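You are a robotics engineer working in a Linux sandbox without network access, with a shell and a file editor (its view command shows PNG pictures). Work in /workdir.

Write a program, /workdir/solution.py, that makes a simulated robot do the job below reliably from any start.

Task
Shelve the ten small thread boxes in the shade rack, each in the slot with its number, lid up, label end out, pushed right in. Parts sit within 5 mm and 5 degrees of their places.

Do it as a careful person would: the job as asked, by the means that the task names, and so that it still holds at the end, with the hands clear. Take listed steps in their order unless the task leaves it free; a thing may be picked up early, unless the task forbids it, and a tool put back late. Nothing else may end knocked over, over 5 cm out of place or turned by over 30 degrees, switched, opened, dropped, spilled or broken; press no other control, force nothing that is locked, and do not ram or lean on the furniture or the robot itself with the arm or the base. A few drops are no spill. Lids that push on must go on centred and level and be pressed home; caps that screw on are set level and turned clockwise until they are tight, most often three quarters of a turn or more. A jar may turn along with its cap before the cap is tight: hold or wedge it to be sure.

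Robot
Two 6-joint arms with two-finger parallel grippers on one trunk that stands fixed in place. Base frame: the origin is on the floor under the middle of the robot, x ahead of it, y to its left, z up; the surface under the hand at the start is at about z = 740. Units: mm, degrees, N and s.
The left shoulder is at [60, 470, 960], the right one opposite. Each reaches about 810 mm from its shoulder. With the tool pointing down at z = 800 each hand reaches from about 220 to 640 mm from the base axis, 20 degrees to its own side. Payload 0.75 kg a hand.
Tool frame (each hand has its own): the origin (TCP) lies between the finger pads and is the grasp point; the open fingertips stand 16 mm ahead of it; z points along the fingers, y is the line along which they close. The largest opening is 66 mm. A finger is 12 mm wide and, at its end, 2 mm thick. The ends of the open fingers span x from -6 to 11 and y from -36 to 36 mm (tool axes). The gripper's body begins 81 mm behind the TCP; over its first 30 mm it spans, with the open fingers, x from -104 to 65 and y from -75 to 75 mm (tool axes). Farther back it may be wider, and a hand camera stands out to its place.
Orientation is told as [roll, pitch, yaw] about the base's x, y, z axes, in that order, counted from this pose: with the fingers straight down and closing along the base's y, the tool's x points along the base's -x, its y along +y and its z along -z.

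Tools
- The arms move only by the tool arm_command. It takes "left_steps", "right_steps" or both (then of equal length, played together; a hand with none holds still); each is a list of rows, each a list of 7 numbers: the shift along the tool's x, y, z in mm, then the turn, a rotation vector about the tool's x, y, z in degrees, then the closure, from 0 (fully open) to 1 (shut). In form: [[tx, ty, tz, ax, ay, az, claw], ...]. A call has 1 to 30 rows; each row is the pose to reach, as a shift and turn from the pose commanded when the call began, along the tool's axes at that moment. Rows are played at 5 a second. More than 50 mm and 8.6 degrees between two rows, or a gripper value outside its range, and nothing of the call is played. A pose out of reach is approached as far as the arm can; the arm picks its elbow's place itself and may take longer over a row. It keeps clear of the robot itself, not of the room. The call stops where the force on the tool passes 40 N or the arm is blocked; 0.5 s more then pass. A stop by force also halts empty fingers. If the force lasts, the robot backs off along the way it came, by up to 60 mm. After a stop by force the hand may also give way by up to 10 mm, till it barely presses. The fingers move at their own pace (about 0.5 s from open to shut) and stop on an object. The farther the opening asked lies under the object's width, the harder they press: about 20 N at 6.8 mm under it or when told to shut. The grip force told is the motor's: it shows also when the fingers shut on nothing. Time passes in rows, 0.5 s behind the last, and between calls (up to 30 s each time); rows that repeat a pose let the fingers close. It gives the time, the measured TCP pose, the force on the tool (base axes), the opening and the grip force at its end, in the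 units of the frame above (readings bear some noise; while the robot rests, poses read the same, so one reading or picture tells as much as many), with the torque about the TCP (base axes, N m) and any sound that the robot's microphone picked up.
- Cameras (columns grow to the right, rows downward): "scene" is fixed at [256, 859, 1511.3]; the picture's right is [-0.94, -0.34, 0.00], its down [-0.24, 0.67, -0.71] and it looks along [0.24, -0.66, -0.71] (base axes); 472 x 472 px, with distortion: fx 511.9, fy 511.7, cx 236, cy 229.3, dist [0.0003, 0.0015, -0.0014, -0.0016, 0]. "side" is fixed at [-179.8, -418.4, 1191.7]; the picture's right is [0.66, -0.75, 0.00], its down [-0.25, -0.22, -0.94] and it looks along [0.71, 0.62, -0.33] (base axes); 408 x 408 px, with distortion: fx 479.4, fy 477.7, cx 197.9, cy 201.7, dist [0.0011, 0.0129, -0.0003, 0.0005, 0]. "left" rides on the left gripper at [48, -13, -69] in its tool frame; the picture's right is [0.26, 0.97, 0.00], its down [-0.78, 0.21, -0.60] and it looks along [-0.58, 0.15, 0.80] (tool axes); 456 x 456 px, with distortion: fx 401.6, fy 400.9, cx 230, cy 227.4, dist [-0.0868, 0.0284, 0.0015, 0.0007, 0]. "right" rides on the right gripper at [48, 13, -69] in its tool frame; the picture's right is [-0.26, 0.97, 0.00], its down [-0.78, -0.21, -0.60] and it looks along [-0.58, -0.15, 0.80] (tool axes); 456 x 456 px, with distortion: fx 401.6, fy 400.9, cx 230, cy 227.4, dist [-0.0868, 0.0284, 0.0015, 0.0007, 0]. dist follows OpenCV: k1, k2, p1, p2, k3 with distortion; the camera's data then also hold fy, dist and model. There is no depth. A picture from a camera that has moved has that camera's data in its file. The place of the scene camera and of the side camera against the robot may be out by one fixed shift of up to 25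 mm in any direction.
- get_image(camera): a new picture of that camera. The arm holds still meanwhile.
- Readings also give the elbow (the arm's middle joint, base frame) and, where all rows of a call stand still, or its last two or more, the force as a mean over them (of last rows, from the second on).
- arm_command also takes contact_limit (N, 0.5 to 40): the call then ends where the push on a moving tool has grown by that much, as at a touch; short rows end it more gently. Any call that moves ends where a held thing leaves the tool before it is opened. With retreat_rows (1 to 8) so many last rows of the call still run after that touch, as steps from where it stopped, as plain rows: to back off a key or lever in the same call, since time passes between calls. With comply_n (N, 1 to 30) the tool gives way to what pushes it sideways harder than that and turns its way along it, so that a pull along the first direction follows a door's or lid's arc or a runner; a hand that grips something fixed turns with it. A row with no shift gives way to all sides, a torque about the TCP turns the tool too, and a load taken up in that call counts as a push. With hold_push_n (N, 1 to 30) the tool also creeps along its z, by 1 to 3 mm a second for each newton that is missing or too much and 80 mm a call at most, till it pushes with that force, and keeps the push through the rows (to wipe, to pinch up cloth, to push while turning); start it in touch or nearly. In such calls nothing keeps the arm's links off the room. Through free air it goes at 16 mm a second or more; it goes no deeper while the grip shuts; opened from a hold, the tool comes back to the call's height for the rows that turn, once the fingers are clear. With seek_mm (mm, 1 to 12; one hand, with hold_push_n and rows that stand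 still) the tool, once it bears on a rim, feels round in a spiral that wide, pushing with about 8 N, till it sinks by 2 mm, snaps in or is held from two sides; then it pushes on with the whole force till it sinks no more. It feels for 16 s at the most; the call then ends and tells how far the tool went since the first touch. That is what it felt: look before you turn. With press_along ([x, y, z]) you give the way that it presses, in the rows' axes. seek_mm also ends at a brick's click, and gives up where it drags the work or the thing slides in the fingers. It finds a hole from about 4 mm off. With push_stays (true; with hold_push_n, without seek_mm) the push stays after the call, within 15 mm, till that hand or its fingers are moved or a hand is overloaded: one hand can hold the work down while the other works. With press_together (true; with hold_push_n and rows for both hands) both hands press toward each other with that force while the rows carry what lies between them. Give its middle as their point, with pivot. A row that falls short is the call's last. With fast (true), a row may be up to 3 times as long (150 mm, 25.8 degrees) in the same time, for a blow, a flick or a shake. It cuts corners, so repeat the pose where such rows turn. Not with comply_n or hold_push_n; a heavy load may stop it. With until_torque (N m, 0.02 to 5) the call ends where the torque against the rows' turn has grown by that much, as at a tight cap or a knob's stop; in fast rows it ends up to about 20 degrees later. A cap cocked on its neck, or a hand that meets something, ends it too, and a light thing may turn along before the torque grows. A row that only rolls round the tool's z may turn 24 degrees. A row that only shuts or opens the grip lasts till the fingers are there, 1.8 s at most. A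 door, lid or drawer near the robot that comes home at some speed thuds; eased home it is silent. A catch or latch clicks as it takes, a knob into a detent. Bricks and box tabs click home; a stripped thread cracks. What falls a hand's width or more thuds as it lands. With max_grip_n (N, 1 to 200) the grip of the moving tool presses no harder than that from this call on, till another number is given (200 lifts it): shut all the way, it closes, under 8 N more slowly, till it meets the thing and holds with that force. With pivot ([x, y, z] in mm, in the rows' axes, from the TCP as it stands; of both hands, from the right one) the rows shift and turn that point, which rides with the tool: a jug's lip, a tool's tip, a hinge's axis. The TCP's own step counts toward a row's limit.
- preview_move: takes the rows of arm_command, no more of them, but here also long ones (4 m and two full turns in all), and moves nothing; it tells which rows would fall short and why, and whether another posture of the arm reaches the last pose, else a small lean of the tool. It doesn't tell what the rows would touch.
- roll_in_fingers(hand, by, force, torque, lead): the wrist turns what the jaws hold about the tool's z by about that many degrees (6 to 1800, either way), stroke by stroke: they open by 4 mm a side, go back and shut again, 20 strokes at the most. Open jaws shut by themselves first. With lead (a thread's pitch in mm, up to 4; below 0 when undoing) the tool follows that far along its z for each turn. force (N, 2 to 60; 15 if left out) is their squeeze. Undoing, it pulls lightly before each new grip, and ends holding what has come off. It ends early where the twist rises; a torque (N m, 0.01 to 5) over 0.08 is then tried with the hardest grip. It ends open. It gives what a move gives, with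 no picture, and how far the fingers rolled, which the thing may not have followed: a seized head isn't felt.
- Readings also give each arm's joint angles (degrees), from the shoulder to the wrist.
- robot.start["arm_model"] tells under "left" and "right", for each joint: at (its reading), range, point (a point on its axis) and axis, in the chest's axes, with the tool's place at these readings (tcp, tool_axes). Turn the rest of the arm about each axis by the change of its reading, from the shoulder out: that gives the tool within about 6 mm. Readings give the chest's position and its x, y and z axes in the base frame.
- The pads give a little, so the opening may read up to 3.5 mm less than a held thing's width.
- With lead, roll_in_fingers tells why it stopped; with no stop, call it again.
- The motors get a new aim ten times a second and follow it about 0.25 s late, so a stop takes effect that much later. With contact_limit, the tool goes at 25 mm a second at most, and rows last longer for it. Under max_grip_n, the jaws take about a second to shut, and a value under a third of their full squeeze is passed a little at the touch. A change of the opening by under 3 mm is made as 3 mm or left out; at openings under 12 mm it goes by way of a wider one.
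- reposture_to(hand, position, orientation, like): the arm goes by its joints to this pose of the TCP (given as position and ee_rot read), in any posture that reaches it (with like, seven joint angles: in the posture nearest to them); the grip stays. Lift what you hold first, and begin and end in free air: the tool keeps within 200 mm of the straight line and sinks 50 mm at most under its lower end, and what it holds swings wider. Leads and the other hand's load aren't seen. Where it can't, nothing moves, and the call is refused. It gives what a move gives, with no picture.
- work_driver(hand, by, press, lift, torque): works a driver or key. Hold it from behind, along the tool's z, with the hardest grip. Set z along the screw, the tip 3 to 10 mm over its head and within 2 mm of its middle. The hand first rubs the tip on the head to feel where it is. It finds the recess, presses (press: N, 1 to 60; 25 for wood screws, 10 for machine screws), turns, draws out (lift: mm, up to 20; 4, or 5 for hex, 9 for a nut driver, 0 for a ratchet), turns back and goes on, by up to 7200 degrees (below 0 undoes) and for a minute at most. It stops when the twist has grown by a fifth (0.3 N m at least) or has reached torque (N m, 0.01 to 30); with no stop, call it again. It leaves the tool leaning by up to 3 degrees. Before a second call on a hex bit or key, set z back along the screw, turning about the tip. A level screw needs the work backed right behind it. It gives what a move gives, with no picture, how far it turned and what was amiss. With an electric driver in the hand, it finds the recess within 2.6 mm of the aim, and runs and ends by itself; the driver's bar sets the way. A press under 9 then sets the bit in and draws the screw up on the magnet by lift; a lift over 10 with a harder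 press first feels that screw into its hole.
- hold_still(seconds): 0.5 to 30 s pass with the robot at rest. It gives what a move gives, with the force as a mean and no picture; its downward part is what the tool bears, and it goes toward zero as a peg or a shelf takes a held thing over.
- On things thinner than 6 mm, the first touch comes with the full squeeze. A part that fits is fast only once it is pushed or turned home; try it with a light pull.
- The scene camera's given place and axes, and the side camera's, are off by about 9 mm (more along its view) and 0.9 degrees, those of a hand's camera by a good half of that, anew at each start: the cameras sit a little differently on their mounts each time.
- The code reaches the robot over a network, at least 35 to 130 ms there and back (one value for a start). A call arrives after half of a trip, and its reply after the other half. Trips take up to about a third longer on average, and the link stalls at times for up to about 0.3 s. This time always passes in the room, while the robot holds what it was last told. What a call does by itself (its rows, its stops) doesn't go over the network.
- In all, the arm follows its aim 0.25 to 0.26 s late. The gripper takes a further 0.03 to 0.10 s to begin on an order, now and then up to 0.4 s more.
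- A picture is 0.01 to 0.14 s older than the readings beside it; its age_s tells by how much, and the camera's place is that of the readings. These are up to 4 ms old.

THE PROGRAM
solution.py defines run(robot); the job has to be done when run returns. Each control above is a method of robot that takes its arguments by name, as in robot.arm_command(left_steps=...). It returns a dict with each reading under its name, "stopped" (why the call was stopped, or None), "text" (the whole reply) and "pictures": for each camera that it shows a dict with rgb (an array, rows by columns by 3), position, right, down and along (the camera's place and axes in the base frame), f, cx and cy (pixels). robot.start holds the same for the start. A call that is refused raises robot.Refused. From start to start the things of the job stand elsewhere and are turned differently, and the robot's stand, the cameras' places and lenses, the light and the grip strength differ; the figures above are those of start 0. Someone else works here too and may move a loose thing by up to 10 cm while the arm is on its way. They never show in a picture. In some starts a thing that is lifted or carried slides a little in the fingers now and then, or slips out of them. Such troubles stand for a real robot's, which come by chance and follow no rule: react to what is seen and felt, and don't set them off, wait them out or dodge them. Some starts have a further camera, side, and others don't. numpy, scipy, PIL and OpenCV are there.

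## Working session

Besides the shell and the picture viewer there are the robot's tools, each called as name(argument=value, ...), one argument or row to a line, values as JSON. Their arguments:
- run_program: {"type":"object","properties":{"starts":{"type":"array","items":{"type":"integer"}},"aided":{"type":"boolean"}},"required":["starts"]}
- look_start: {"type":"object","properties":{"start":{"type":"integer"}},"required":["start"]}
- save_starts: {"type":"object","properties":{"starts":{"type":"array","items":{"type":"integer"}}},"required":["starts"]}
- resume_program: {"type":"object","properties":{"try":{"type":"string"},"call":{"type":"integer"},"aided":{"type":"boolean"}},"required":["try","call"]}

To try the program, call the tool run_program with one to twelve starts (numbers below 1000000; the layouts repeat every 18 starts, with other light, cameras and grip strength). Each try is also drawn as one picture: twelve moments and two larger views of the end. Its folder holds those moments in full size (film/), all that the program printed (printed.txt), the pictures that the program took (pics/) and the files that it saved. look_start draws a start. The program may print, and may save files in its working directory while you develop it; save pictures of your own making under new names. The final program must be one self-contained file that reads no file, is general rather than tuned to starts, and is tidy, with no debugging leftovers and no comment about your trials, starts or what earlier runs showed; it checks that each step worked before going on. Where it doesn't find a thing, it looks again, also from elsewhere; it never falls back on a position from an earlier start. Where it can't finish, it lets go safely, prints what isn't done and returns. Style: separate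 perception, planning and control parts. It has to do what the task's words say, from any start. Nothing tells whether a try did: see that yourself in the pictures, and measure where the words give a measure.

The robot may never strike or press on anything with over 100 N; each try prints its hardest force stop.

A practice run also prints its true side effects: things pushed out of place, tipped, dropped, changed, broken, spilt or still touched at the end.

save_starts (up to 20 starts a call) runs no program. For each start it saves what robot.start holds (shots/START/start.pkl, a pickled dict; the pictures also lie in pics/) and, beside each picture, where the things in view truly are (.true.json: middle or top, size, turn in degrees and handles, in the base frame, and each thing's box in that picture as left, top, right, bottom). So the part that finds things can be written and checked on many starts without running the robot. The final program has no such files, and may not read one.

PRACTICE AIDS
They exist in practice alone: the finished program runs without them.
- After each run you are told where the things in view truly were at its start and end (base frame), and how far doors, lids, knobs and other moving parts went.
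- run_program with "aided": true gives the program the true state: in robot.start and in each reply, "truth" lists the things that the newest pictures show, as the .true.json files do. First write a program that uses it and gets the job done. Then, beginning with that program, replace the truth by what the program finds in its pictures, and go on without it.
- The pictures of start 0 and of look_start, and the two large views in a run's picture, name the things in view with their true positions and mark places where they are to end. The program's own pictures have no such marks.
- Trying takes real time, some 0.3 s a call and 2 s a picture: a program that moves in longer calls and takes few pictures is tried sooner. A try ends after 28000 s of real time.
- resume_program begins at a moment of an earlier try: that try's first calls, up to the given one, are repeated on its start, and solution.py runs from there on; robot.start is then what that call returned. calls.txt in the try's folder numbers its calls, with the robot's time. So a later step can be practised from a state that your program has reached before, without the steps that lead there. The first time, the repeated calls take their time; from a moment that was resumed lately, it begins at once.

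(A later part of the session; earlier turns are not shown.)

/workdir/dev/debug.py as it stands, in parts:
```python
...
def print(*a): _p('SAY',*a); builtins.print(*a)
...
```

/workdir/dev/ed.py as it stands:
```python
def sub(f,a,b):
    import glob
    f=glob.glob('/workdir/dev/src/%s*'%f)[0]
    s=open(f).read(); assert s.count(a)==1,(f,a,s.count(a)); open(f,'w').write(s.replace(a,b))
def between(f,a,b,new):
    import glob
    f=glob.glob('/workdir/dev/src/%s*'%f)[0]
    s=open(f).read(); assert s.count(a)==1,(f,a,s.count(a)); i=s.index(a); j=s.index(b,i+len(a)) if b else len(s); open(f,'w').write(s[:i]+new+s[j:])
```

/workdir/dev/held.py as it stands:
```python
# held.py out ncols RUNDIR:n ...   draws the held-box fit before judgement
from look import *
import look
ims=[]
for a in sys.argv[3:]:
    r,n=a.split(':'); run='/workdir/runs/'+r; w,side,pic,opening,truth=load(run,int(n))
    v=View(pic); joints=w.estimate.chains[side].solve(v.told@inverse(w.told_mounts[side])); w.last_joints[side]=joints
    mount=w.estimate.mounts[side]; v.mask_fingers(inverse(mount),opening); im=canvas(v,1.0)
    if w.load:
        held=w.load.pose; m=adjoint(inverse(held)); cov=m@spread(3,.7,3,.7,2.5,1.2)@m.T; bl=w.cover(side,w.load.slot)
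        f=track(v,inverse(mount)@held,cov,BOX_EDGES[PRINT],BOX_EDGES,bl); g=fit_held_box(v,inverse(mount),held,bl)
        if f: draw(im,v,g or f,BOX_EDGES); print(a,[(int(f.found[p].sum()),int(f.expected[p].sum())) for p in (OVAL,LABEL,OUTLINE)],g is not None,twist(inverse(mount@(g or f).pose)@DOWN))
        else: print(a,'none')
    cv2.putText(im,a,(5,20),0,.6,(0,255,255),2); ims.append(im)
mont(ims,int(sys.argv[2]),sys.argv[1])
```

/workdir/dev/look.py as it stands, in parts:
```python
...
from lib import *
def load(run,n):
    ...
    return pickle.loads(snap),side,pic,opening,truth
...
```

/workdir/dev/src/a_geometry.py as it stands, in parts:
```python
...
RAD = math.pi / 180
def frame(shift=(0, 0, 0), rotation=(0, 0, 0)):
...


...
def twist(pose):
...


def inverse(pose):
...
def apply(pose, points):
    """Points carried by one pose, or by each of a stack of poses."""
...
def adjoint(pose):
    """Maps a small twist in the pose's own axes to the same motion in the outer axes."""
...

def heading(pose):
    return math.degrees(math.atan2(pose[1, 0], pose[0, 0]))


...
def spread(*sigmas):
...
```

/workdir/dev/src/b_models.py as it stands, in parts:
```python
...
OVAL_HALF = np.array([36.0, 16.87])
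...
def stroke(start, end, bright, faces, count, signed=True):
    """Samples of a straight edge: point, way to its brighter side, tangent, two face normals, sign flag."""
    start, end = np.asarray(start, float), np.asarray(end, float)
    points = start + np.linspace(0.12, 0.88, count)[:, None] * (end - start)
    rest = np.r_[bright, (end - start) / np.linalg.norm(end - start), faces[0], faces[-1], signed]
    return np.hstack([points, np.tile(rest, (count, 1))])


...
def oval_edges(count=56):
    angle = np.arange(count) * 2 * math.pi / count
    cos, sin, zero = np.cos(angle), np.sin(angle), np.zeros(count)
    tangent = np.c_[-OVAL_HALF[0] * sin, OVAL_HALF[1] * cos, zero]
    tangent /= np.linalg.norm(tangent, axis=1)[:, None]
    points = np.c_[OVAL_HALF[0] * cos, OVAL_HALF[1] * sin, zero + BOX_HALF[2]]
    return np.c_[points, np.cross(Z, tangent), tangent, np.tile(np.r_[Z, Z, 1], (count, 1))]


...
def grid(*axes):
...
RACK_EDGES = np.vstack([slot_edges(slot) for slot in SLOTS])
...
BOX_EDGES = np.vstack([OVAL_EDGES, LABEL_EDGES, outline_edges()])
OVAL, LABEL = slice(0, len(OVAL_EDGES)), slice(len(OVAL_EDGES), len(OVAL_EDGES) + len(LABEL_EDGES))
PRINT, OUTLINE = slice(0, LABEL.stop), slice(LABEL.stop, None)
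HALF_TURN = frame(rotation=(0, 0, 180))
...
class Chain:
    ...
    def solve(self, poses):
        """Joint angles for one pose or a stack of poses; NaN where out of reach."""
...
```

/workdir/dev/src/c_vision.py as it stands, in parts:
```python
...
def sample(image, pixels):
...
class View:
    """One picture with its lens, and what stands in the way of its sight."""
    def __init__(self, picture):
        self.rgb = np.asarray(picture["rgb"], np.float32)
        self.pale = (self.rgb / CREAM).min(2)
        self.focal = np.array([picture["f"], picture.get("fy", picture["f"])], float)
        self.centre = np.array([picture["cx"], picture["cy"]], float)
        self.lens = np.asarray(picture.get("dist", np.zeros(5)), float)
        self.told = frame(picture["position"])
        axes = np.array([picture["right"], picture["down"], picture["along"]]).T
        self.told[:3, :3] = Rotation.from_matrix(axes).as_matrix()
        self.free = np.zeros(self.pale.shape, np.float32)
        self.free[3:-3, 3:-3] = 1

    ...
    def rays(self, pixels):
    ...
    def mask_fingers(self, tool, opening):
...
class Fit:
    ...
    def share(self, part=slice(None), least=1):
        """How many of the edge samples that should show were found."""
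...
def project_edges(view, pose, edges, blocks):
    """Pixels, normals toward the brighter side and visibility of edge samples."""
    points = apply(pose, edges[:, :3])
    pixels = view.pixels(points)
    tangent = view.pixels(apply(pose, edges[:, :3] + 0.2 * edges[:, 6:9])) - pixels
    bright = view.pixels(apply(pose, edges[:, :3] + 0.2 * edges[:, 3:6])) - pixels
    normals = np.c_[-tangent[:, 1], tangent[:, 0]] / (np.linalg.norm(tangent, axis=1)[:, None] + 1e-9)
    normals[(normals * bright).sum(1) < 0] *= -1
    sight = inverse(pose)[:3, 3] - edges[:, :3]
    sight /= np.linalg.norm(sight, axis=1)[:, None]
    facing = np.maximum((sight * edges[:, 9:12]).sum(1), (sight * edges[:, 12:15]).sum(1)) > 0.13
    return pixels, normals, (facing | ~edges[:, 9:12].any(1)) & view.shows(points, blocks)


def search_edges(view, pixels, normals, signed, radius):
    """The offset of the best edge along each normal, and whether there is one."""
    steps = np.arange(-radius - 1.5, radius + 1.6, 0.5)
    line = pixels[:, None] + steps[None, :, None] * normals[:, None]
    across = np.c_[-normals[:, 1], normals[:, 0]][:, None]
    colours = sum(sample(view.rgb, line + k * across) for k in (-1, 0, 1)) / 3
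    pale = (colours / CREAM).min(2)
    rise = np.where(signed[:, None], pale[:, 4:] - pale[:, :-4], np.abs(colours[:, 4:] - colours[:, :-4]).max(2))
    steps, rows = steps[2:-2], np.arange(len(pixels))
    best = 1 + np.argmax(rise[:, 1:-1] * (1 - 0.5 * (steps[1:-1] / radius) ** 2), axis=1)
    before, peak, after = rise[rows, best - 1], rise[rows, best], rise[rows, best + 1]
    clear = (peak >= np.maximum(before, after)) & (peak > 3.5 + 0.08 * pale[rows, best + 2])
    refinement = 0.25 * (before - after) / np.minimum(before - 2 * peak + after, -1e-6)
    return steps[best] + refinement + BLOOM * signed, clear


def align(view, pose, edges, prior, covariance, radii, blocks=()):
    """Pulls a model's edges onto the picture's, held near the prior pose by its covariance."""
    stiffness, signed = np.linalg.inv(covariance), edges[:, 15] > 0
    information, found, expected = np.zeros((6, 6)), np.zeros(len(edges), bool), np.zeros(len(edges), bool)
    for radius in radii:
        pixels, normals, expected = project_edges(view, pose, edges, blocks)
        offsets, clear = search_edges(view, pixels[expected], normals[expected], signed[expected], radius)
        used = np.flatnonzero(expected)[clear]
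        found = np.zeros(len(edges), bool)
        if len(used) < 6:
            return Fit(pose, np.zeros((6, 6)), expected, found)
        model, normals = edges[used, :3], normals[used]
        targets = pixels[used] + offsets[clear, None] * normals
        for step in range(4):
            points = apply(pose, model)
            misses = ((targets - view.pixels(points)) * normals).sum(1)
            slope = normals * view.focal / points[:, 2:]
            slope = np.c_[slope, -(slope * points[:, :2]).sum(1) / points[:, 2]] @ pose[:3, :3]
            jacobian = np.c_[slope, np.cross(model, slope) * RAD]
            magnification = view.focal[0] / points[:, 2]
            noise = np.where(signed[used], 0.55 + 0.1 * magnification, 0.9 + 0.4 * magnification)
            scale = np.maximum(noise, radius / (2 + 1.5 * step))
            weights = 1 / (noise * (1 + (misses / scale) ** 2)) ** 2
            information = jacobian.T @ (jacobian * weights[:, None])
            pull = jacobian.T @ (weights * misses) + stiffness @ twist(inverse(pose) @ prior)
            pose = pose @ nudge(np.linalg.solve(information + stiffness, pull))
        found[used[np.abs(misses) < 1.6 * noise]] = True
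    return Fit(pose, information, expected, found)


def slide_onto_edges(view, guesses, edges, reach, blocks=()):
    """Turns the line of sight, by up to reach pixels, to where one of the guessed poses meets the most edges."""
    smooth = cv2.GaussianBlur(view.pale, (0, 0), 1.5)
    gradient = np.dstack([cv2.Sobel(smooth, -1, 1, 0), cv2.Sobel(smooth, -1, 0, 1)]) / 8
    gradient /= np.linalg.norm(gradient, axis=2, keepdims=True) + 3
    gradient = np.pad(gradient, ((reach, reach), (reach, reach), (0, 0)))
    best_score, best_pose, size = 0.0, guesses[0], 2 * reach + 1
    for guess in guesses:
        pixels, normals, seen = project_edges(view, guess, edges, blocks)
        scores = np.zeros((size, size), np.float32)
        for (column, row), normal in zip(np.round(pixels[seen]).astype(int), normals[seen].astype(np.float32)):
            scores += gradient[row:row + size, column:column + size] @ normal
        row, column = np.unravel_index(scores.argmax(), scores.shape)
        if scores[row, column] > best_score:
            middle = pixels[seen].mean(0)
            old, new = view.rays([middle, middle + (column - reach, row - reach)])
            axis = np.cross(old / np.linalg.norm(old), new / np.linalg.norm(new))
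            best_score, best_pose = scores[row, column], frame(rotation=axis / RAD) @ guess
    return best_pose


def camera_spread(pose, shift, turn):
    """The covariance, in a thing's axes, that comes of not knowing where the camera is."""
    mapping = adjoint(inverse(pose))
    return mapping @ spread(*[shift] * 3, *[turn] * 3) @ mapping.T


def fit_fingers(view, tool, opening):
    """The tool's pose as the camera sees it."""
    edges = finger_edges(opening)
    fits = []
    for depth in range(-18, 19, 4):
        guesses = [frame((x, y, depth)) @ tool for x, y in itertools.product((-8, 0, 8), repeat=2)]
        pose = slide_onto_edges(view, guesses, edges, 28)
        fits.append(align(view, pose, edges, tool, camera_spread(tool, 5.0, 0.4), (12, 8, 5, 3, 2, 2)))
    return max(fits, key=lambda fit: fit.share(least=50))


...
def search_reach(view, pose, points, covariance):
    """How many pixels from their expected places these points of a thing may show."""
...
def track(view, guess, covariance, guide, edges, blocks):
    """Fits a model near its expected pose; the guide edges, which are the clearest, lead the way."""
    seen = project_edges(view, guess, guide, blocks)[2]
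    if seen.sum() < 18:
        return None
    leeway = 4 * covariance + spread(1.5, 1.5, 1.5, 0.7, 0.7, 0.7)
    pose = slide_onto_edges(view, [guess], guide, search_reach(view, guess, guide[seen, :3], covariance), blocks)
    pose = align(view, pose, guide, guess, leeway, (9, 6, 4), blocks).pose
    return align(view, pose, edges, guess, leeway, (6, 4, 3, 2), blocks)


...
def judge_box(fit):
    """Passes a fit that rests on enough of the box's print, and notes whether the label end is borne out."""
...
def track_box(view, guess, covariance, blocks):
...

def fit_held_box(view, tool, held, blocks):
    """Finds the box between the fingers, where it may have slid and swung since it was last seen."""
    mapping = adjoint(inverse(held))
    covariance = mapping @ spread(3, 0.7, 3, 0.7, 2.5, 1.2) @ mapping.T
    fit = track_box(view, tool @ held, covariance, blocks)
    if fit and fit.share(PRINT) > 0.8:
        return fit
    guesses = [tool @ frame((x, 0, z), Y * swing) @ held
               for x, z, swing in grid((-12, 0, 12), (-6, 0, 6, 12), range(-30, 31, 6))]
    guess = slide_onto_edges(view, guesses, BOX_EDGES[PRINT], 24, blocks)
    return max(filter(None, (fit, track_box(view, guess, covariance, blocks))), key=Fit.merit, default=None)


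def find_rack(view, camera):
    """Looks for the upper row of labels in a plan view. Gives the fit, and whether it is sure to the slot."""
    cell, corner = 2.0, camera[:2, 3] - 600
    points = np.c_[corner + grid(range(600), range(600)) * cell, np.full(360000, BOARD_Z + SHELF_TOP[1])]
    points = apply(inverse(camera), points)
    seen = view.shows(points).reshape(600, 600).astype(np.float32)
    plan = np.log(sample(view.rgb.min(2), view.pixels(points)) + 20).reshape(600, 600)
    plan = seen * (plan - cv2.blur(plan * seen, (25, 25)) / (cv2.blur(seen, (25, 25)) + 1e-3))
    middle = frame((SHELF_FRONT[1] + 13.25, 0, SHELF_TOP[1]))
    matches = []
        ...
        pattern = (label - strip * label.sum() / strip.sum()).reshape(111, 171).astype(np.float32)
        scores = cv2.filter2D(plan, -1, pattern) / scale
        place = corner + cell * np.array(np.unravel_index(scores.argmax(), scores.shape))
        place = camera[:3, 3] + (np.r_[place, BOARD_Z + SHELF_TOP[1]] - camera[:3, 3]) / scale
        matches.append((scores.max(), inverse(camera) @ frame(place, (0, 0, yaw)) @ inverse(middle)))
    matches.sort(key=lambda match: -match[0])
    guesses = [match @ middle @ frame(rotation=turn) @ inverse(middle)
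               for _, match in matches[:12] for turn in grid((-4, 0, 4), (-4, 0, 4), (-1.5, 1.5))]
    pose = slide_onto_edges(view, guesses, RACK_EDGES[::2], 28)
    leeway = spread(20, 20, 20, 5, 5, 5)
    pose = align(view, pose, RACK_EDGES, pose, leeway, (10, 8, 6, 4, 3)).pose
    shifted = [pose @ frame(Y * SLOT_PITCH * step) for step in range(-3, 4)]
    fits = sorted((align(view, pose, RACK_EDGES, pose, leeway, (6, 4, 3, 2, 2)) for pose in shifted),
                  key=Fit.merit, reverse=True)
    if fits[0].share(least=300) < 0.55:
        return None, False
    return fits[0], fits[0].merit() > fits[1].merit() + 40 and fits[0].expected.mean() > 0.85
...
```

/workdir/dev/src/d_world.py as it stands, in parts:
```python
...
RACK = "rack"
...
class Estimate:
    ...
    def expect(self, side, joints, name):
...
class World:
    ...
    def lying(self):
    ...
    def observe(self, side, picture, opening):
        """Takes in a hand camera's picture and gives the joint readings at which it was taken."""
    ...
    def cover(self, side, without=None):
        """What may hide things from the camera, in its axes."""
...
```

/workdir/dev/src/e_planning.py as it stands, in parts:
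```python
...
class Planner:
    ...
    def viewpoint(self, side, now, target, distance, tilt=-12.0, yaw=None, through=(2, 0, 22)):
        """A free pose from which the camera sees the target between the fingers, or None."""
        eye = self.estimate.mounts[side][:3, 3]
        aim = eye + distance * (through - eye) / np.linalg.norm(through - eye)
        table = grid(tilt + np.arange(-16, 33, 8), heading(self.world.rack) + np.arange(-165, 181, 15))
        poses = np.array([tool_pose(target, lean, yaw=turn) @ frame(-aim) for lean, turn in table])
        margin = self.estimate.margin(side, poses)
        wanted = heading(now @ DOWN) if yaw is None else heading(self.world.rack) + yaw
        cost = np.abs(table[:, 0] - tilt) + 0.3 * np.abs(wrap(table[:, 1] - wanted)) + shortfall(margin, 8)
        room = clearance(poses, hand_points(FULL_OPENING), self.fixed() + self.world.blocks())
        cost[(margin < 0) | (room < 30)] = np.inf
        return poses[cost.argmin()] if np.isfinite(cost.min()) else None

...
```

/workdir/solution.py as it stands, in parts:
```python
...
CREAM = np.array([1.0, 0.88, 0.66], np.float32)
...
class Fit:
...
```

View /workdir/v/a.png

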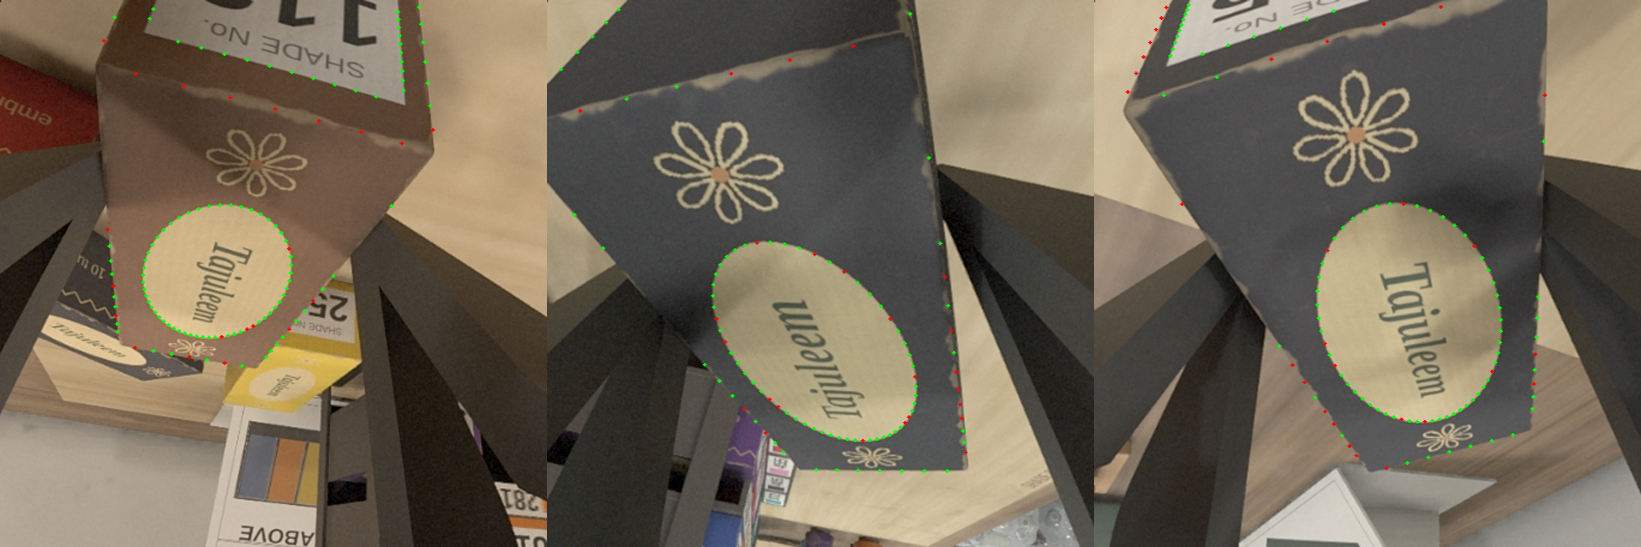

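```bash
cd /workdir/dev; python - <<'E'
from ed import *
between('c','def slide_onto_edges','def camera_spread','''def slide_onto_edges(view, guesses, edges, reach, blocks=()):
    """Turns the line of sight to each guessed pose, by up to reach pixels, to where it meets the most edges.

    Gives the poses so found, the best first.
    """
    gradient = np.pad(view.gradient, ((reach, reach), (reach, reach), (0, 0)))
    matches, size = [], 2 * reach + 1
    for guess in guesses:
        pixels, normals, seen = project_edges(view, guess, edges, blocks)
        scores = np.zeros((size, size), np.float32)
        for (column, row), normal in zip(np.round(pixels[seen]).astype(int), normals[seen].astype(np.float32)):
            scores += gradient[row:row + size, column:column + size] @ normal
        row, column = np.unravel_index(scores.argmax(), scores.shape)
        if seen.any():
            middle = pixels[seen].mean(0)
            old, new = view.rays([middle, middle + (column - reach, row - reach)])
            guess = frame(rotation=np.cross(unit(old), unit(new)) / RAD) @ guess
        matches.append((scores.max(), guess))
    return [pose for _, pose in sorted(matches, key=lambda match: -match[0])]


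''')
sub('c','''        self.focal = np''','''        smooth = cv2.GaussianBlur(self.pale, (0, 0), 1.5)
        self.gradient = np.dstack([cv2.Sobel(smooth, -1, 1, 0), cv2.Sobel(smooth, -1, 0, 1)]) / 8
        self.gradient /= np.linalg.norm(self.gradient, axis=2, keepdims=True) + 3
        self.focal = np''')
sub('a','def heading(pose):','''def unit(vectors):
    return vectors / (np.linalg.norm(vectors, axis=-1, keepdims=True) + 1e-12)


def heading(pose):''')
sub('c','pose = slide_onto_edges(view, guesses, edges, 28)','pose = slide_onto_edges(view, guesses, edges, 28)[0]')
sub('c','pose = slide_onto_edges(view, [guess], guide, search_reach(view, guess, guide[seen, :3], covariance), blocks)','pose, = slide_onto_edges(view, [guess], guide, search_reach(view, guess, guide[seen, :3], covariance), blocks)')
sub('c','pose = slide_onto_edges(view, guesses, RACK_EDGES[::2], 28)','pose = slide_onto_edges(view, guesses, RACK_EDGES[::2], 28)[0]')
sub('c','''    normals = np.c_[-tangent[:, 1], tangent[:, 0]] / (np.linalg.norm(tangent, axis=1)[:, None] + 1e-9)''','''    normals = unit(np.c_[-tangent[:, 1], tangent[:, 0]])''')
sub('c','''    sight = inverse(pose)[:3, 3] - edges[:, :3]
    sight /= np.linalg.norm(sight, axis=1)[:, None]
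''','''    sight = unit(inverse(pose)[:3, 3] - edges[:, :3])
''')
sub('b','''    tangent = np.c_[-OVAL_HALF[0] * sin, OVAL_HALF[1] * cos, zero]
    tangent /= np.linalg.norm(tangent, axis=1)[:, None]
''','''    tangent = unit(np.c_[-OVAL_HALF[0] * sin, OVAL_HALF[1] * cos, zero])
''')
sub('b','(end - start) / np.linalg.norm(end - start)','unit(end - start)')
sub('e','(through - eye) / np.linalg.norm(through - eye)','unit(through - eye)')
between('c','def fit_held_box','def find_rack','''def fit_held_box(view, tool, held, blocks):
    """Finds the box between the fingers, where it may have slid and swung since it was last seen."""
    mapping = adjoint(inverse(held))
    fit = track_box(view, tool @ held, mapping @ spread(3, 0.7, 3, 1.2, 2.5, 1.2) @ mapping.T, blocks)
    if fit and fit.share(PRINT) > 0.85 and fit.share(OUTLINE) > 0.4:
        return fit
    guesses = [tool @ frame((x, 0, z), Y * swing) @ held
               for x, z, swing in grid((-12, 0, 12, 24), (-6, 3, 12, 21, 30), range(-40, 41, 8))]
    leeway, fits = spread(20, 20, 20, 10, 10, 10), [fit]
    for pose in slide_onto_edges(view, guesses, BOX_EDGES[PRINT], 32, blocks)[:12]:
        fit = judge_box(align(view, pose, BOX_EDGES, pose, leeway, (20, 15, 12, 9, 6, 4, 3, 2), blocks))
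        if fit and pinched(inverse(tool) @ fit.pose):
            fits.append(fit)
    return max(filter(None, fits), key=Fit.merit, default=None)


def pinched(held):
    """Whether a box at this pose in the tool's axes lies between the fingers."""
    return abs(held[1, 3]) < 6 and abs(held[1, 1]) > math.cos(16 * RAD)


''')
E
python held.py ../v/a.png 4 008_start0:{92,93} 008_start2:{41,42,61,63,76} 008_start3:{92,93} 008_start1:{88,89} 2>&1 | tail -12
cat > allheld.py <<'E'
from look import *
import time
for run in sorted(glob.glob('/workdir/runs/%s*'%sys.argv[1])):
    out=[]
    for f in sorted(glob.glob(run+'/looks/*.pkl')):
        n=int(f[-7:-4]); w,side,pic,opening,truth=load(run,n)
        if not(w.load and w.load.side==side): continue
        v=View(pic); mount=w.estimate.mounts[side]; v.mask_fingers(inverse(mount),opening)
        w.last_joints[side]=w.estimate.chains[side].solve(v.told@inverse(w.told_mounts[side])); t=time.time()
        g=fit_held_box(v,inverse(mount),w.load.pose,w.cover(side,w.load.slot)); t=time.time()-t
        if g is None: print(run[-8:],n,'NONE'); continue
        d=twist(mount@g.pose@inverse(w.load.pose)); out.append((g.share(PRINT),g.share(OUTLINE),t))
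        if np.abs(d).max()>3 or t>.3: print(run[-8:],n,d,np.round(out[-1],2))
    print(run[-8:],len(out),np.quantile(out,[0,.1,.5],axis=0).T.ravel())
E
python allheld.py 008
```

```text
008_start0:92 [(47, 56), (11, 16), (22, 40)] True [-14.88  -1.14  12.15   6.51 -11.79   0.68]
008_start0:93 [(48, 56), (13, 16), (23, 40)] True [-14.89  -1.14  12.15   6.51 -11.81   0.67]
008_start2:41 [(53, 56), (25, 35), (26, 46)] True [-25.28   0.04   8.25   0.27   0.04   0.76]
008_start2:42 [(52, 56), (21, 36), (27, 49)] True [-25.74   0.03   8.66   0.17  -2.16   0.51]
008_start2:61 [(11, 56), (10, 37), (7, 49)] True [-33.34  -0.28  31.02   1.33 -25.59   0.77]
008_start2:63 [(5, 56), (7, 37), (10, 48)] True [-32.91  -0.16  30.68   0.87 -24.49   0.5 ]
008_start2:76 [(0, 0), (26, 30), (15, 22)] True [-43.64   0.24  10.29  -1.14 -43.96  -1.36]
008_start3:92 [(45, 56), (0, 0), (10, 46)] True [ 15.59  -1.64  11.75  18.44 -14.23 178.19]
008_start3:93 [(47, 56), (0, 0), (4, 46)] True [ 15.48  -1.52  11.67  18.6  -14.56 178.4 ]
008_start1:88 [(0, 0), (15, 28), (3, 14)] False [-25.17   0.01   9.16  -0.52 -42.59  -0.44]
008_start1:89 [(0, 0), (20, 28), (6, 14)] True [-25.2   -0.03   9.2   -0.73 -42.68  -0.53]
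8_start0 14 [-0.61  0.04 -1.28  0.09 -0.47 -0.4 ] [0.82 0.73 0.63]
8_start0 15 [-0.29 -0.25 -0.03 -0.2   4.57  0.04] [0.85 0.65 0.62]
8_start0 16 [ 0.56 -0.24 -0.67 -0.19  0.28 -0.07] [0.86 0.6  0.58]
8_start0 17 [ 0.44 -0.23 -0.53 -0.28  0.2  -0.11] [0.76 0.64 0.63]
8_start0 21 [-1.96 -0.06 -0.07 -0.11 -0.2   0.43] [0.75 0.64 0.62]
8_start0 22 [ 0.39 -0.24 -0.51 -0.27  0.22 -0.13] [0.73 0.73 0.64]
8_start0 23 [ 0.49 -0.25 -0.63 -0.25  0.27 -0.13] [0.78 0.65 0.6 ]
8_start0 24 [ 0.48 -0.24 -0.65 -0.29  0.27 -0.12] [0.7  0.8  0.62]
8_start0 28 [-1.14  0.03  0.01  0.04 -0.01 -0.28] [0.79 0.69 0.61]
8_start0 29 [ 0.01 -0.24 -0.25 -0.13  3.18 -0.01] [0.91 0.68 0.03]
8_start0 35 [ 0.33  0.03 -0.61  0.17  0.08 -0.09] [0.81 0.67 0.58]
8_start0 36 [ 0.24 -0.25 -0.38 -0.3   0.18 -0.24] [0.8  0.69 0.63]
8_start0 38 [ 1.79 -0.24  3.68 -0.2  -1.51 -0.15] [0.9  0.81 0.03]
8_start0 39 [ 0.22 -0.21 -0.31 -0.37 -0.21 -0.2 ] [0.88 0.65 0.66]
8_start0 42 [ 0.17 -0.23 -0.29 -0.28  0.14 -0.19] [0.83 0.59 0.64]
8_start0 46 [ 0.47  0.06  0.15  0.27 -0.15  0.14] [0.88 0.61 0.67]
8_start0 48 [ 0.31 -0.31 -0.58 -0.35  0.26 -0.2 ] [0.76 0.65 0.63]
8_start0 49 [ 0.31 -0.3  -0.59 -0.35  0.3  -0.21] [0.86 0.65 0.61]
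8_start0 53 [ 0.11 -0.03 -0.41  0.34  1.06  0.06] [0.79 0.37 0.57]
8_start0 55 [ 0.94 -0.31 -0.47  0.16  0.73  0.08] [0.85 0.63 0.55]
8_start0 56 [ 0.93 -0.26 -0.39 -0.05  0.8  -0.01] [0.91 0.37 0.59]
8_start0 61 [ 0.11 -0.26 -0.25 -0.22  0.14 -0.21] [0.88 0.62 0.6 ]
8_start0 62 [ 0.13 -0.26 -0.23 -0.21  0.07 -0.22] [0.82 0.6  0.61]
8_start0 63 [ 0.13 -0.26 -0.25 -0.2   0.12 -0.2 ] [0.87 0.64 0.61]
8_start0 64 [ 0.12 -0.26 -0.2  -0.2   0.12 -0.21] [0.83 0.64 0.63]
8_start0 72 [-1.44  0.03 -2.5   0.08 -0.3  -0.13] [0.77 0.6  0.62]
8_start0 73 [ 0.29 -0.21 -0.4  -0.35  0.21 -0.15] [0.73 0.75 0.62]
8_start0 74 [ 0.32 -0.22 -0.44 -0.33  0.22 -0.15] [0.84 0.62 0.66]
8_start0 75 [ 0.34 -0.24 -0.47 -0.3   0.23 -0.17] [0.81 0.68 0.65]
8_start0 76 [ 0.29 -0.2  -0.39 -0.36  0.23 -0.16] [0.74 0.59 0.59]
8_start0 80 [-1.21  0.09 -0.48  0.16 -0.51 -0.3 ] [0.82 0.73 0.54]
8_start0 81 [ 0.9  -0.06 -0.92 -0.17  0.31  0.16] [0.79 0.75 0.56]
8_start0 84 [ 0.29  0.   -1.85  0.27  0.14  0.7 ] [0.8  0.59 0.6 ]
8_start0 85 [ 0.26 -0.21 -0.38 -0.31  0.24 -0.15] [0.71 0.67 0.62]
8_start0 86 [ 0.3  -0.22 -0.44 -0.33  0.23 -0.14] [0.73 0.65 0.57]
8_start0 87 [ 0.32 -0.22 -0.47 -0.27  0.27 -0.13] [0.8  0.67 0.62]
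8_start0 88 [ 0.3  -0.22 -0.44 -0.29  0.16 -0.13] [0.75 0.64 0.64]
8_start0 92 [-0.83  1.09  0.46  6.53 -0.19 -0.  ] [0.89 0.48 0.03]
8_start0 93 [-0.84  1.09  0.46  6.53 -0.18 -0.01] [0.86 0.57 0.02]
8_start0 96 [ 0.02  0.05 -2.12  0.36 -0.77  0.28] [0.84 0.55 0.6 ]
8_start0 97 [ 0.37 -0.22 -0.47 -0.27  0.24 -0.1 ] [0.83 0.61 0.64]
8_start0 98 [ 0.37 -0.21 -0.49 -0.27  0.24 -0.08] [0.75 0.53 0.6 ]
8_start0 99 [ 0.43 -0.24 -0.55 -0.2   0.28 -0.08] [0.82 0.61 0.63]
8_start0 100 [ 0.39 -0.21 -0.52 -0.25  0.26 -0.08] [0.77 0.57 0.6 ]
8_start0 54 [0.7  0.74 0.83 0.37 0.55 0.65 0.02 0.02 0.6 ]
8_start1 14 [ 0.35 -0.1   0.7  -0.28  0.06 -0.57] [0.65 0.41 0.6 ]
8_start1 15 [ 0.39 -0.17 -0.49 -0.27  0.21 -0.1 ] [0.55 0.63 0.59]
8_start1 16 NONE
8_start1 17 NONE
8_start1 21 [-0.22 -0.08 -1.82 -0.15  0.23 -0.57] [0.78 0.63 0.6 ]
8_start1 22 [ 0.46 -0.16 -0.52 -0.19  0.24 -0.07] [0.79 0.57 0.58]
8_start1 23 [ 0.46 -0.15 -0.51 -0.16  0.23 -0.06] [0.72 0.54 0.6 ]
8_start1 24 [ 0.47 -0.16 -0.55 -0.25  0.25 -0.06] [0.76 0.52 0.58]
8_start1 28 [ 0.67 -0.08 -0.62  0.28  0.02  0.38] [0.82 0.62 0.62]
8_start1 29 [ 0.55 -0.17 -0.65 -0.21  0.28 -0.07] [0.78 0.48 0.61]
8_start1 30 [ 0.53 -0.15 -0.6  -0.13  0.23 -0.08] [0.75 0.52 0.62]
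8_start1 31 [ 0.55 -0.17 -0.63 -0.17  0.24 -0.04] [0.78 0.58 0.57]
8_start1 35 [-2.96 -0.07 -3.92  0.36  0.09  0.55] [0.71 0.66 0.6 ]
8_start1 36 [ 0.45 -0.17 -0.48 -0.16  0.21 -0.1 ] [0.75 0.51 0.59]
8_start1 37 [ 0.51 -0.16 -0.52 -0.12  0.21 -0.07] [0.74 0.6  0.57]
8_start1 38 [ 0.55 -0.17 -0.55 -0.13  0.24 -0.07] [0.77 0.51 0.56]
8_start1 42 [-0.45 -0.06 -1.81  0.28 -0.46  0.36] [0.82 0.67 0.62]
8_start1 43 [ 0.25 -0.17 -0.36 -0.33  0.2  -0.13] [0.76 0.65 0.6 ]
8_start1 44 [ 0.26 -0.18 -0.41 -0.37  0.24 -0.13] [0.74 0.67 0.62]
8_start1 45 [ 0.26 -0.17 -0.39 -0.36  0.23 -0.14] [0.74 0.63 0.6 ]
8_start1 46 [ 0.24 -0.18 -0.37 -0.34  0.22 -0.14] [0.77 0.62 0.57]
8_start1 50 [ 0.05 -0.13 -2.26 -0.1  -0.01  0.13] [0.76 0.57 0.6 ]
8_start1 51 [ 0.31 -0.14 -0.42 -0.31  0.22 -0.07] [0.75 0.53 0.61]
8_start1 52 [ 0.32 -0.15 -0.43 -0.33  0.22 -0.07] [0.72 0.47 0.6 ]
8_start1 53 [ 0.32 -0.15 -0.42 -0.32  0.21 -0.07] [0.71 0.6  0.58]
8_start1 54 [ 0.33 -0.15 -0.45 -0.33  0.26 -0.06] [0.77 0.48 0.59]
8_start1 58 [ 0.53 -0.03 -1.58  0.31  0.1   0.15] [0.71 0.5  0.63]
8_start1 59 [ 0.52 -0.16 -0.59 -0.17  0.24 -0.07] [0.68 0.54 0.61]
8_start1 60 [ 0.49 -0.16 -0.57 -0.14  0.21 -0.05] [0.67 0.58 0.58]
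8_start1 61 [ 0.48 -0.17 -0.55 -0.12  0.21 -0.06] [0.68 0.54 0.59]
8_start1 62 [ 0.51 -0.16 -0.59 -0.17  0.24 -0.07] [0.65 0.6  0.57]
8_start1 66 [-0.15 -0.05  0.14  0.37  0.04  0.64] [0.76 0.54 0.59]
8_start1 67 [ 0.32 -0.24 -0.56 -0.31  0.28 -0.14] [0.79 0.6  0.53]
8_start1 68 [ 0.28 -0.25 -0.51 -0.37  0.24 -0.15] [0.72 0.67 0.52]
8_start1 69 [ 0.33 -0.24 -0.54 -0.35  0.26 -0.16] [0.71 0.65 0.53]
8_start1 73 [ 0.34  0.1  -0.85  0.1  -0.39 -0.73] [0.86 0.77 0.47]
8_start1 74 [ 0.68  0.   -0.7   0.49  0.4  -0.13] [0.88 0.8  0.46]
8_start1 77 [-0.55 -0.04 -2.04  0.   -0.23 -0.45] [0.71 0.5  0.5 ]
8_start1 78 [ 0.32 -0.14 -0.42 -0.32  0.23 -0.08] [0.66 0.54 0.5 ]
8_start1 79 [ 0.33 -0.15 -0.45 -0.25  0.25 -0.06] [0.7  0.52 0.51]
8_start1 80 [ 0.35 -0.15 -0.48 -0.28  0.26 -0.08] [0.7  0.56 0.5 ]
8_start1 81 [ 0.33 -0.14 -0.46 -0.32  0.26 -0.08] [0.65 0.59 0.5 ]
8_start1 85 [ 1.55 -0.38  0.39  0.03  0.92  0.35] [0.75 0.36 0.47]
8_start1 86 NONE
8_start1 87 NONE
8_start1 88 NONE
8_start1 89 [ 0.69  0.07 -0.44 -0.26  0.29 -0.38] [0.71 0.57 0.47]
8_start1 42 [0.55 0.66 0.74 0.36 0.48 0.57 0.46 0.5  0.59]
8_start2 16 [ 0.39 -0.07 -0.75  0.07 -0.11  0.82] [0.81 0.52 0.53]
8_start2 17 [ 0.44 -0.16 -0.58 -0.32  0.27 -0.04] [0.78 0.56 0.53]
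8_start2 18 [ 0.43 -0.16 -0.55 -0.43  0.26 -0.07] [0.88 0.59 0.53]
8_start2 19 [ 0.41 -0.16 -0.52 -0.41  0.25 -0.07] [0.83 0.67 0.52]
8_start2 31 [-0.17 -0.06  0.55 -0.26 -0.04 -0.55] [0.74 0.67 0.54]
8_start2 32 [ 0.56 -0.12 -0.65 -0.12  0.25  0.02] [0.73 0.71 0.58]
8_start2 33 [ 0.58 -0.12 -0.66 -0.16  0.24  0.01] [0.79 0.71 0.57]
8_start2 34 [ 0.6  -0.11 -0.71 -0.13  0.26  0.03] [0.89 0.83 0.57]
8_start2 43 [-0.28 -0.19  0.08 -0.54  2.46 -0.4 ] [0.9  0.57 0.56]
8_start2 46 [ 0.69  0.04 -1.22  0.59  0.18  0.75] [0.86 0.74 0.58]
8_start2 47 [ 0.42 -0.12 -0.54 -0.27  0.28 -0.03] [0.87 0.57 0.62]
8_start2 49 [ 0.41 -0.12 -0.53 -0.31  0.24  0.  ] [0.89 0.7  0.58]
8_start2 50 [ 0.41 -0.13 -0.54 -0.32  0.24 -0.02] [0.83 0.75 0.6 ]
8_start2 54 [-0.3  -0.04  0.52  0.32  0.04  0.92] [0.88 0.77 0.65]
8_start2 55 [-0.21 -0.14 -0.19 -0.29  4.15 -0.4 ] [0.8  0.83 0.61]
8_start2 57 [ 0.48 -0.21 -0.53 -0.29  0.18 -0.1 ] [0.83 0.83 0.59]
8_start2 61 [10.54 -0.16 20.48  1.45  1.59  0.47] [0.92 0.61 0.58]
8_start2 62 [10.56 -0.16 20.47  1.46  1.66  0.44] [0.94 0.59 0.57]
8_start2 63 [10.39 -0.12 20.18  0.95  0.49  0.3 ] [0.95 0.69 0.59]
8_start2 64 [10.3  -0.15 19.75  0.97  0.35  0.13] [0.95 0.64 0.61]
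8_start2 67 [ 0.68 -0.07 -1.92 -0.21 -0.48 -0.43] [0.85 0.62 0.66]
8_start2 70 [ 0.37 -0.17 -0.5  -0.43  0.29 -0.08] [0.89 0.6  0.63]
8_start2 77 [ 0.9  -0.08 -0.43  0.04  1.07  0.03] [0.87 0.59 0.58]
8_start2 78 [ 0.92 -0.07 -0.5   0.2   0.96  0.01] [0.73 0.41 0.54]
8_start2 79 NONE
8_start2 80 [ 0.94 -0.06 -0.1  -0.1   1.94 -0.11] [0.83 0.65 0.55]
8_start2 86 [ 0.53  0.08 -0.54  0.37  0.27 -0.1 ] [0.81 0.79 0.54]
8_start2 97 [-3.56 -0.14 -1.01 -0.26 -0.16  0.27] [0.89 0.6  0.02]
8_start2 98 [ 0.47 -0.05 -0.49  0.74  0.3  -0.3 ] [0.86 0.77 0.53]
8_start2 99 [ 0.49 -0.01 -0.51  0.65  0.27 -0.24] [0.82 0.7  0.52]
8_start2 102 [-3.22  0.05 -4.4   0.65 -0.47  0.63] [0.89 0.54 0.02]
8_start2 110 [-1.72  0.04  0.7   0.19 -0.27  0.41] [0.91 0.65 0.52]
8_start2 111 [ 0.8   0.15 -0.79 -0.23  0.25  0.51] [0.75 0.67 0.5 ]
8_start2 65 [0.73 0.81 0.89 0.41 0.52 0.59 0.02 0.02 0.02]
8_start3 13 [-0.58  0.03 -0.82  0.47  0.29  0.18] [0.82 0.55 0.63]
8_start3 14 [ 0.36 -0.22 -0.35 -0.22  0.19 -0.11] [0.75 0.65 0.61]
8_start3 15 [ 0.35 -0.22 -0.36 -0.24  0.15 -0.13] [0.79 0.62 0.6 ]
8_start3 16 [ 0.37 -0.23 -0.39 -0.22  0.17 -0.1 ] [0.78 0.65 0.59]
8_start3 20 [ 1.   -0.03 -0.77  0.03  0.14  0.53] [0.69 0.55 0.59]
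8_start3 21 [ 0.32 -0.23 -0.38 -0.26  0.19 -0.12] [0.69 0.49 0.6 ]
8_start3 22 [ 0.27 -0.23 -0.33 -0.31  0.16 -0.14] [0.66 0.55 0.57]
8_start3 23 [ 0.33 -0.24 -0.39 -0.29  0.2  -0.14] [0.67 0.51 0.59]
8_start3 27 [-0.42  0.04 -0.5   0.25 -0.2  -0.21] [0.8  0.53 0.6 ]
8_start3 28 [ 0.43 -0.22 -0.45 -0.2   0.2  -0.07] [0.82 0.62 0.57]
8_start3 29 [ 0.45 -0.22 -0.47 -0.18  0.19 -0.07] [0.83 0.58 0.6 ]
8_start3 30 [ 0.44 -0.21 -0.46 -0.21  0.19 -0.06] [0.83 0.53 0.56]
8_start3 35 [ 0.16 -0.19 -0.21 -0.37  0.14 -0.13] [0.88 0.62 0.59]
8_start3 36 [ 0.14 -0.11 -0.17 -0.5   0.08 -0.  ] [0.83 0.65 0.59]
8_start3 38 [ 0.15 -0.17 -0.21 -0.41  0.13 -0.07] [0.84 0.61 0.58]
8_start3 42 [-1.56  0.03 -0.71  0.08 -0.18 -0.26] [0.68 0.62 0.59]
8_start3 43 [ 0.29 -0.25 -0.42 -0.31  0.19 -0.13] [0.69 0.62 0.63]
8_start3 44 [ 0.29 -0.25 -0.43 -0.3   0.19 -0.12] [0.72 0.71 0.6 ]
8_start3 45 [ 0.31 -0.26 -0.44 -0.28  0.21 -0.11] [0.69 0.57 0.62]
8_start3 49 NONE
8_start3 50 [ 0.87 -0.25 -0.45  0.29  0.63  0.14] [0.83 0.43 0.62]
8_start3 51 [ 0.85 -0.2  -0.22  0.21  1.15  0.08] [0.83 0.33 0.55]
8_start3 52 [ 0.84 -0.2  -0.27  0.28  1.08  0.06] [0.8  0.52 0.57]
8_start3 56 [-1.61  0.12 -3.    0.15 -0.75 -0.6 ] [0.82 0.61 0.52]
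8_start3 60 [-1.15  0.09 -1.04  0.56 -0.   -0.11] [0.75 0.59 0.58]
8_start3 61 [ 0.25 -0.19 -0.31 -0.34  0.2  -0.06] [0.74 0.55 0.61]
8_start3 62 [ 0.26 -0.21 -0.31 -0.31  0.16 -0.1 ] [0.76 0.48 0.6 ]
8_start3 63 [ 0.25 -0.21 -0.32 -0.34  0.17 -0.11] [0.8  0.57 0.59]
8_start3 64 [ 0.26 -0.21 -0.31 -0.31  0.2  -0.1 ] [0.83 0.62 0.62]
8_start3 72 [-1.7   0.09 -1.49  0.02 -0.01 -1.01] [0.74 0.44 0.62]
8_start3 73 [ 0.29 -0.2  -0.36 -0.27  0.22 -0.08] [0.79 0.56 0.64]
8_start3 74 [ 0.3  -0.2  -0.36 -0.25  0.21 -0.09] [0.83 0.58 0.59]
8_start3 75 [ 0.28 -0.2  -0.35 -0.28  0.2  -0.09] [0.8  0.56 0.59]
8_start3 76 [ 0.29 -0.2  -0.36 -0.25  0.21 -0.09] [0.69 0.58 0.57]
8_start3 80 [-0.36  0.1  -0.28  0.28 -0.33  0.05] [0.71 0.58 0.54]
8_start3 81 [ 0.78  0.   -0.66 -0.16  0.23  0.24] [0.77 0.79 0.51]
8_start3 84 [-0.79  0.06  0.04  0.45  0.14  0.01] [0.72 0.55 0.59]
8_start3 85 [ 0.24 -0.22 -0.33 -0.3   0.2  -0.11] [0.7  0.59 0.6 ]
8_start3 86 [ 0.24 -0.22 -0.33 -0.33  0.18 -0.1 ] [0.7  0.59 0.59]
8_start3 87 [ 0.25 -0.22 -0.33 -0.32  0.18 -0.1 ] [0.72 0.64 0.58]
8_start3 88 [ 0.24 -0.22 -0.32 -0.33  0.18 -0.1 ] [0.75 0.59 0.55]
8_start3 92 [-1.59 -1.62  0.34 -9.06 -0.18  0.66] [0.75 0.74 0.56]
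8_start3 93 [-1.5  -1.52  0.23 -9.23 -0.1   0.93] [0.8  0.64 0.64]
8_start3 96 [-2.03 -0.03 -1.73  0.07  0.06 -0.57] [0.79 0.37 0.64]
8_start3 97 [ 0.3  -0.21 -0.35 -0.26  0.21 -0.07] [0.76 0.54 0.6 ]
8_start3 98 [ 0.3  -0.21 -0.36 -0.26  0.2  -0.08] [0.78 0.5  0.59]
8_start3 99 [ 0.3  -0.21 -0.35 -0.26  0.2  -0.09] [0.79 0.46 0.58]
8_start3 100 [ 0.29 -0.21 -0.35 -0.26  0.21 -0.09] [0.76 0.56 0.59]
8_start3 52 [0.66 0.69 0.78 0.33 0.48 0.58 0.02 0.51 0.59]
```

```bash
cd /workdir/dev; python - <<'E'
from ed import *
between('c','def search_edges','def align','''def search_edges(view, pixels, normals, signed, radius, magnification):
    """The offset of the best edge along each normal, and whether there is one. Near edges are the more blurred."""
    steps = np.arange(-radius - 6.25, radius + 6.3, 0.5)
    line = pixels[:, None] + steps[None, :, None] * normals[:, None]
    across = np.c_[-normals[:, 1], normals[:, 0]][:, None]
    colours = sum(sample(view.rgb, line + k * across) for k in (-1, 0, 1)) / 3
    colours[signed] = (colours[signed] / CREAM).min(2, keepdims=True)
    sums = np.cumsum(colours, axis=1)
    rows, middles = np.arange(len(pixels))[:, None], np.arange(12, len(steps) - 13)
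    widths = np.clip(2.6 + magnification, 4, 12).astype(int)[:, None]
    inside = (sums[rows, middles + widths] - sums[rows, middles]) / widths[..., None]
    rise = inside - (sums[rows, middles] - sums[rows, middles - widths]) / widths[..., None]
    rise = np.where(signed[:, None], rise[..., 0], np.abs(rise).max(2))
    steps, rows = steps[middles] + 0.25, rows[:, 0]
    best = 1 + np.argmax(rise[:, 1:-1] * (1 - 0.5 * (steps[1:-1] / radius) ** 2), axis=1)
    for _ in range(2):
        best = np.clip(best + np.argmax([rise[rows, best + k] for k in (-1, 0, 1)], axis=0) - 1, 1, len(steps) - 2)
    before, peak, after = rise[rows, best - 1], rise[rows, best], rise[rows, best + 1]
    clear = (peak >= np.maximum(before, after)) & (peak > 3.5 + 0.07 * inside[rows, best].min(1))
    refinement = 0.25 * (before - after) / np.minimum(before - 2 * peak + after, -1e-6)
    return steps[best] + refinement + BLOOM * signed, clear


''')
sub('c','''        offsets, clear = search_edges(view, pixels[expected], normals[expected], signed[expected], radius)
''','''        magnification = view.focal[0] / np.maximum(apply(pose, edges[:, :3])[:, 2], 1)
        offsets, clear = search_edges(view, pixels[expected], normals[expected], signed[expected], radius + 0.5,
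                                      magnification[expected])
''')
sub('c','''            magnification = view.focal[0] / points[:, 2]
            noise = np.where(signed[used], 0.55 + 0.1 * magnification, 0.9 + 0.4 * magnification)
''','')
sub('c','''        for step in range(4):
            points = apply(pose, model)''','''        noise = np.where(signed, 0.55 + 0.1 * magnification, 0.9 + 0.4 * magnification)[used]
        for step in range(4):
            points = apply(pose, model)''')
E
sed -i 's/if np.abs(d).max()>3 or t>.3:/if np.abs(d).max()>5:/' allheld.py; python allheld.py 008
```

```text
8_start0 92 [-0.85  1.09  0.48  6.54 -0.24 -0.03] [1.   0.88 0.03]
8_start0 93 [-0.85  1.09  0.48  6.52 -0.22 -0.03] [1.   0.85 0.03]
8_start0 54 [0.95 1.   1.   0.78 0.81 0.91 0.02 0.02 0.03]
8_start1 47 [0.97 1.   1.   0.57 0.75 0.86 0.02 0.02 0.03]
8_start2 61 [10.52 -0.15 20.52  1.45  1.57  0.5 ] [1.   0.89 0.67]
8_start2 62 [10.54 -0.15 20.5   1.42  1.64  0.47] [1.   0.82 0.7 ]
8_start2 63 [10.36 -0.12 20.25  0.87  0.46  0.36] [1.   0.87 0.65]
8_start2 64 [10.28 -0.14 19.8   0.94  0.33  0.16] [1.   0.89 0.68]
8_start2 79 NONE
8_start2 65 [0.99 1.   1.   0.76 0.78 0.87 0.02 0.02 0.03]
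8_start3 92 [-1.68 -1.7   0.47 -8.78 -0.25  0.45] [1.   0.79 0.02]
8_start3 93 [-1.69 -1.7   0.49 -8.74 -0.22  0.45] [1.   0.83 0.02]
8_start3 53 [0.98 1.   1.   0.52 0.73 0.82 0.02 0.02 0.03]
```

```bash
cd /workdir/dev; python held.py ../v/a.png 3 008_start2:{78,79,80}; cat > stats.py <<'E'
from look import *
rng=np.random.default_rng(0); good=[];bad=[];rk=[];rkb=[];flip=[]
import lib
for run in sorted(glob.glob('/workdir/runs/%s*'%sys.argv[1])):
    for f in sorted(glob.glob(run+'/looks/*.pkl'))[2::3]:
        n=int(f[-7:-4]); w,side,pic,opening,truth=load(run,n)
        w.observe(side,pic,opening); v=View(pic); v.mask_fingers(inverse(w.estimate.mounts[side]),opening); q=w.last_joints[side]
        for k in w.lying()+[RACK]:
            g,c=w.estimate.expect(side,q,k); bl=w.cover(side,k)
            E,G=(RACK_EDGES,RACK_EDGES) if k==RACK else (BOX_EDGES,BOX_EDGES[PRINT])
            for kind in (0,1,2):
                a=rng.uniform(0,6.3); gg=g@[np.eye(4),frame(np.array([np.cos(a),np.sin(a),0])*rng.uniform(40,90),Z*rng.uniform(-20,20)),HALF_TURN][kind]
                if kind==2 and k==RACK: continue
                ft=track(v,gg,c+spread(1,1,1,.5,.5,.5),G,E,bl)
                if ft is None: continue
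                if k==RACK: (rk,rkb)[kind].append((ft.share(least=30),ft.expected.sum(),n,int(run[-1])))
                elif kind==2: 
                    if ft.expected[LABEL].sum()>=20: flip.append(ft.share(LABEL))
                else: (good,bad)[kind].append((max(ft.share(OVAL,22),ft.share(LABEL,22)),ft.share(PRINT),ft.share(OUTLINE,10),ft.expected[PRINT].sum(),ft.expected[OUTLINE].sum(),n,int(run[-1]),k[0]*10+k[1]))
good,bad,rk,rkb=map(np.array,(good,bad,rk,rkb))
print('good',len(good),np.quantile(good[:,:3],[.01,.03,.1,.5],axis=0).T); print('bad',len(bad),np.quantile(bad[:,:3],[.5,.9,.99,1],axis=0).T)
print('rack',len(rk),np.quantile(rk[:,0],[0,.03,.1,.5]),'bad',np.quantile(rkb[:,0],[.5,.8,.9,1])); print('flip',np.quantile(flip,[.5,.9,.99,1]))
print(good[np.argsort(good[:,0])[:12]]); print(bad[np.argsort(-bad[:,0])[:8]]); print(rkb[np.argsort(-rkb[:,0])[:6]])
E
time python stats.py 008
```

```text
008_start2:78 [(0, 0), (30, 30), (20, 22)] True [-43.47   0.27  10.16  -0.86 -43.69  -1.05]
008_start2:79 [(0, 0), (22, 34), (10, 20)] False [-43.84   0.22  16.03  -0.87 -46.31  -0.76]
008_start2:80 [(0, 0), (30, 30), (17, 20)] True [-44.78   0.2   10.35  -0.68 -49.33  -0.71]
good 210 [[0.64 0.73 0.86 1.  ]
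 [0.81 0.88 0.97 1.  ]
 [0.4  0.54 0.72 0.97]]
bad 161 [[0.22 0.45 0.78 1.  ]
 [0.19 0.41 0.92 1.  ]
 [0.23 0.45 0.74 0.88]]
rack 85 [0.6  0.63 0.79 1.  ] bad [0.09 0.19 0.27 0.98]
flip [0.   0.35 0.42 0.43]
[[  0.5    0.94   0.54  18.    13.    98.     0.     0.  ]
 [  0.55   0.95   1.    21.    21.    11.     0.    14.  ]
 [  0.64   1.     0.4   21.     5.    68.     2.    11.  ]
 [  0.68   1.     0.6   18.    10.   101.     0.     2.  ]
 [  0.68   1.     0.86  26.    14.    71.     2.    11.  ]
 [  0.68   1.     0.5   21.     5.    23.     3.    13.  ]
 [  0.73   1.     0.55  21.    11.   107.     2.     2.  ]
 [  0.73   1.     1.    22.    13.    17.     1.    12.  ]
 [  0.75   0.74   0.89  70.    37.    14.     0.    12.  ]
 [  0.77   1.     0.53  17.    17.   101.     3.     0.  ]
 [  0.77   0.78   0.57  23.    14.    77.     3.     2.  ]
 [  0.81   0.81   0.98  42.    48.    20.     0.     2.  ]]
[[  1.     1.     0.88  81.    40.    83.     2.    10.  ]
 [  0.87   0.87   0.81  30.    16.    83.     1.    12.  ]
 [  0.73   0.44   0.4   64.    40.    35.     2.    13.  ]
 [  0.68   0.46   0.33  37.    27.    32.     2.    14.  ]
 [  0.68   0.43   0.23  35.    22.    92.     3.     3.  ]
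 [  0.63   0.4    0.42  42.    40.    14.     1.     2.  ]
 [  0.59   0.59   0.5   37.    14.    44.     0.    13.  ]
 [  0.58   0.58   0.    26.     1.   104.     2.     2.  ]]
[[  0.98 406.     5.     2.  ]
 [  0.66  59.    47.     2.  ]
 [  0.63  28.    86.     0.  ]
 [  0.53  28.    80.     1.  ]
 [  0.44  36.    20.     3.  ]
 [  0.42  73.    14.     1.  ]]
real	0m59.844s
user	0m59.271s
sys	0m0.586s
```

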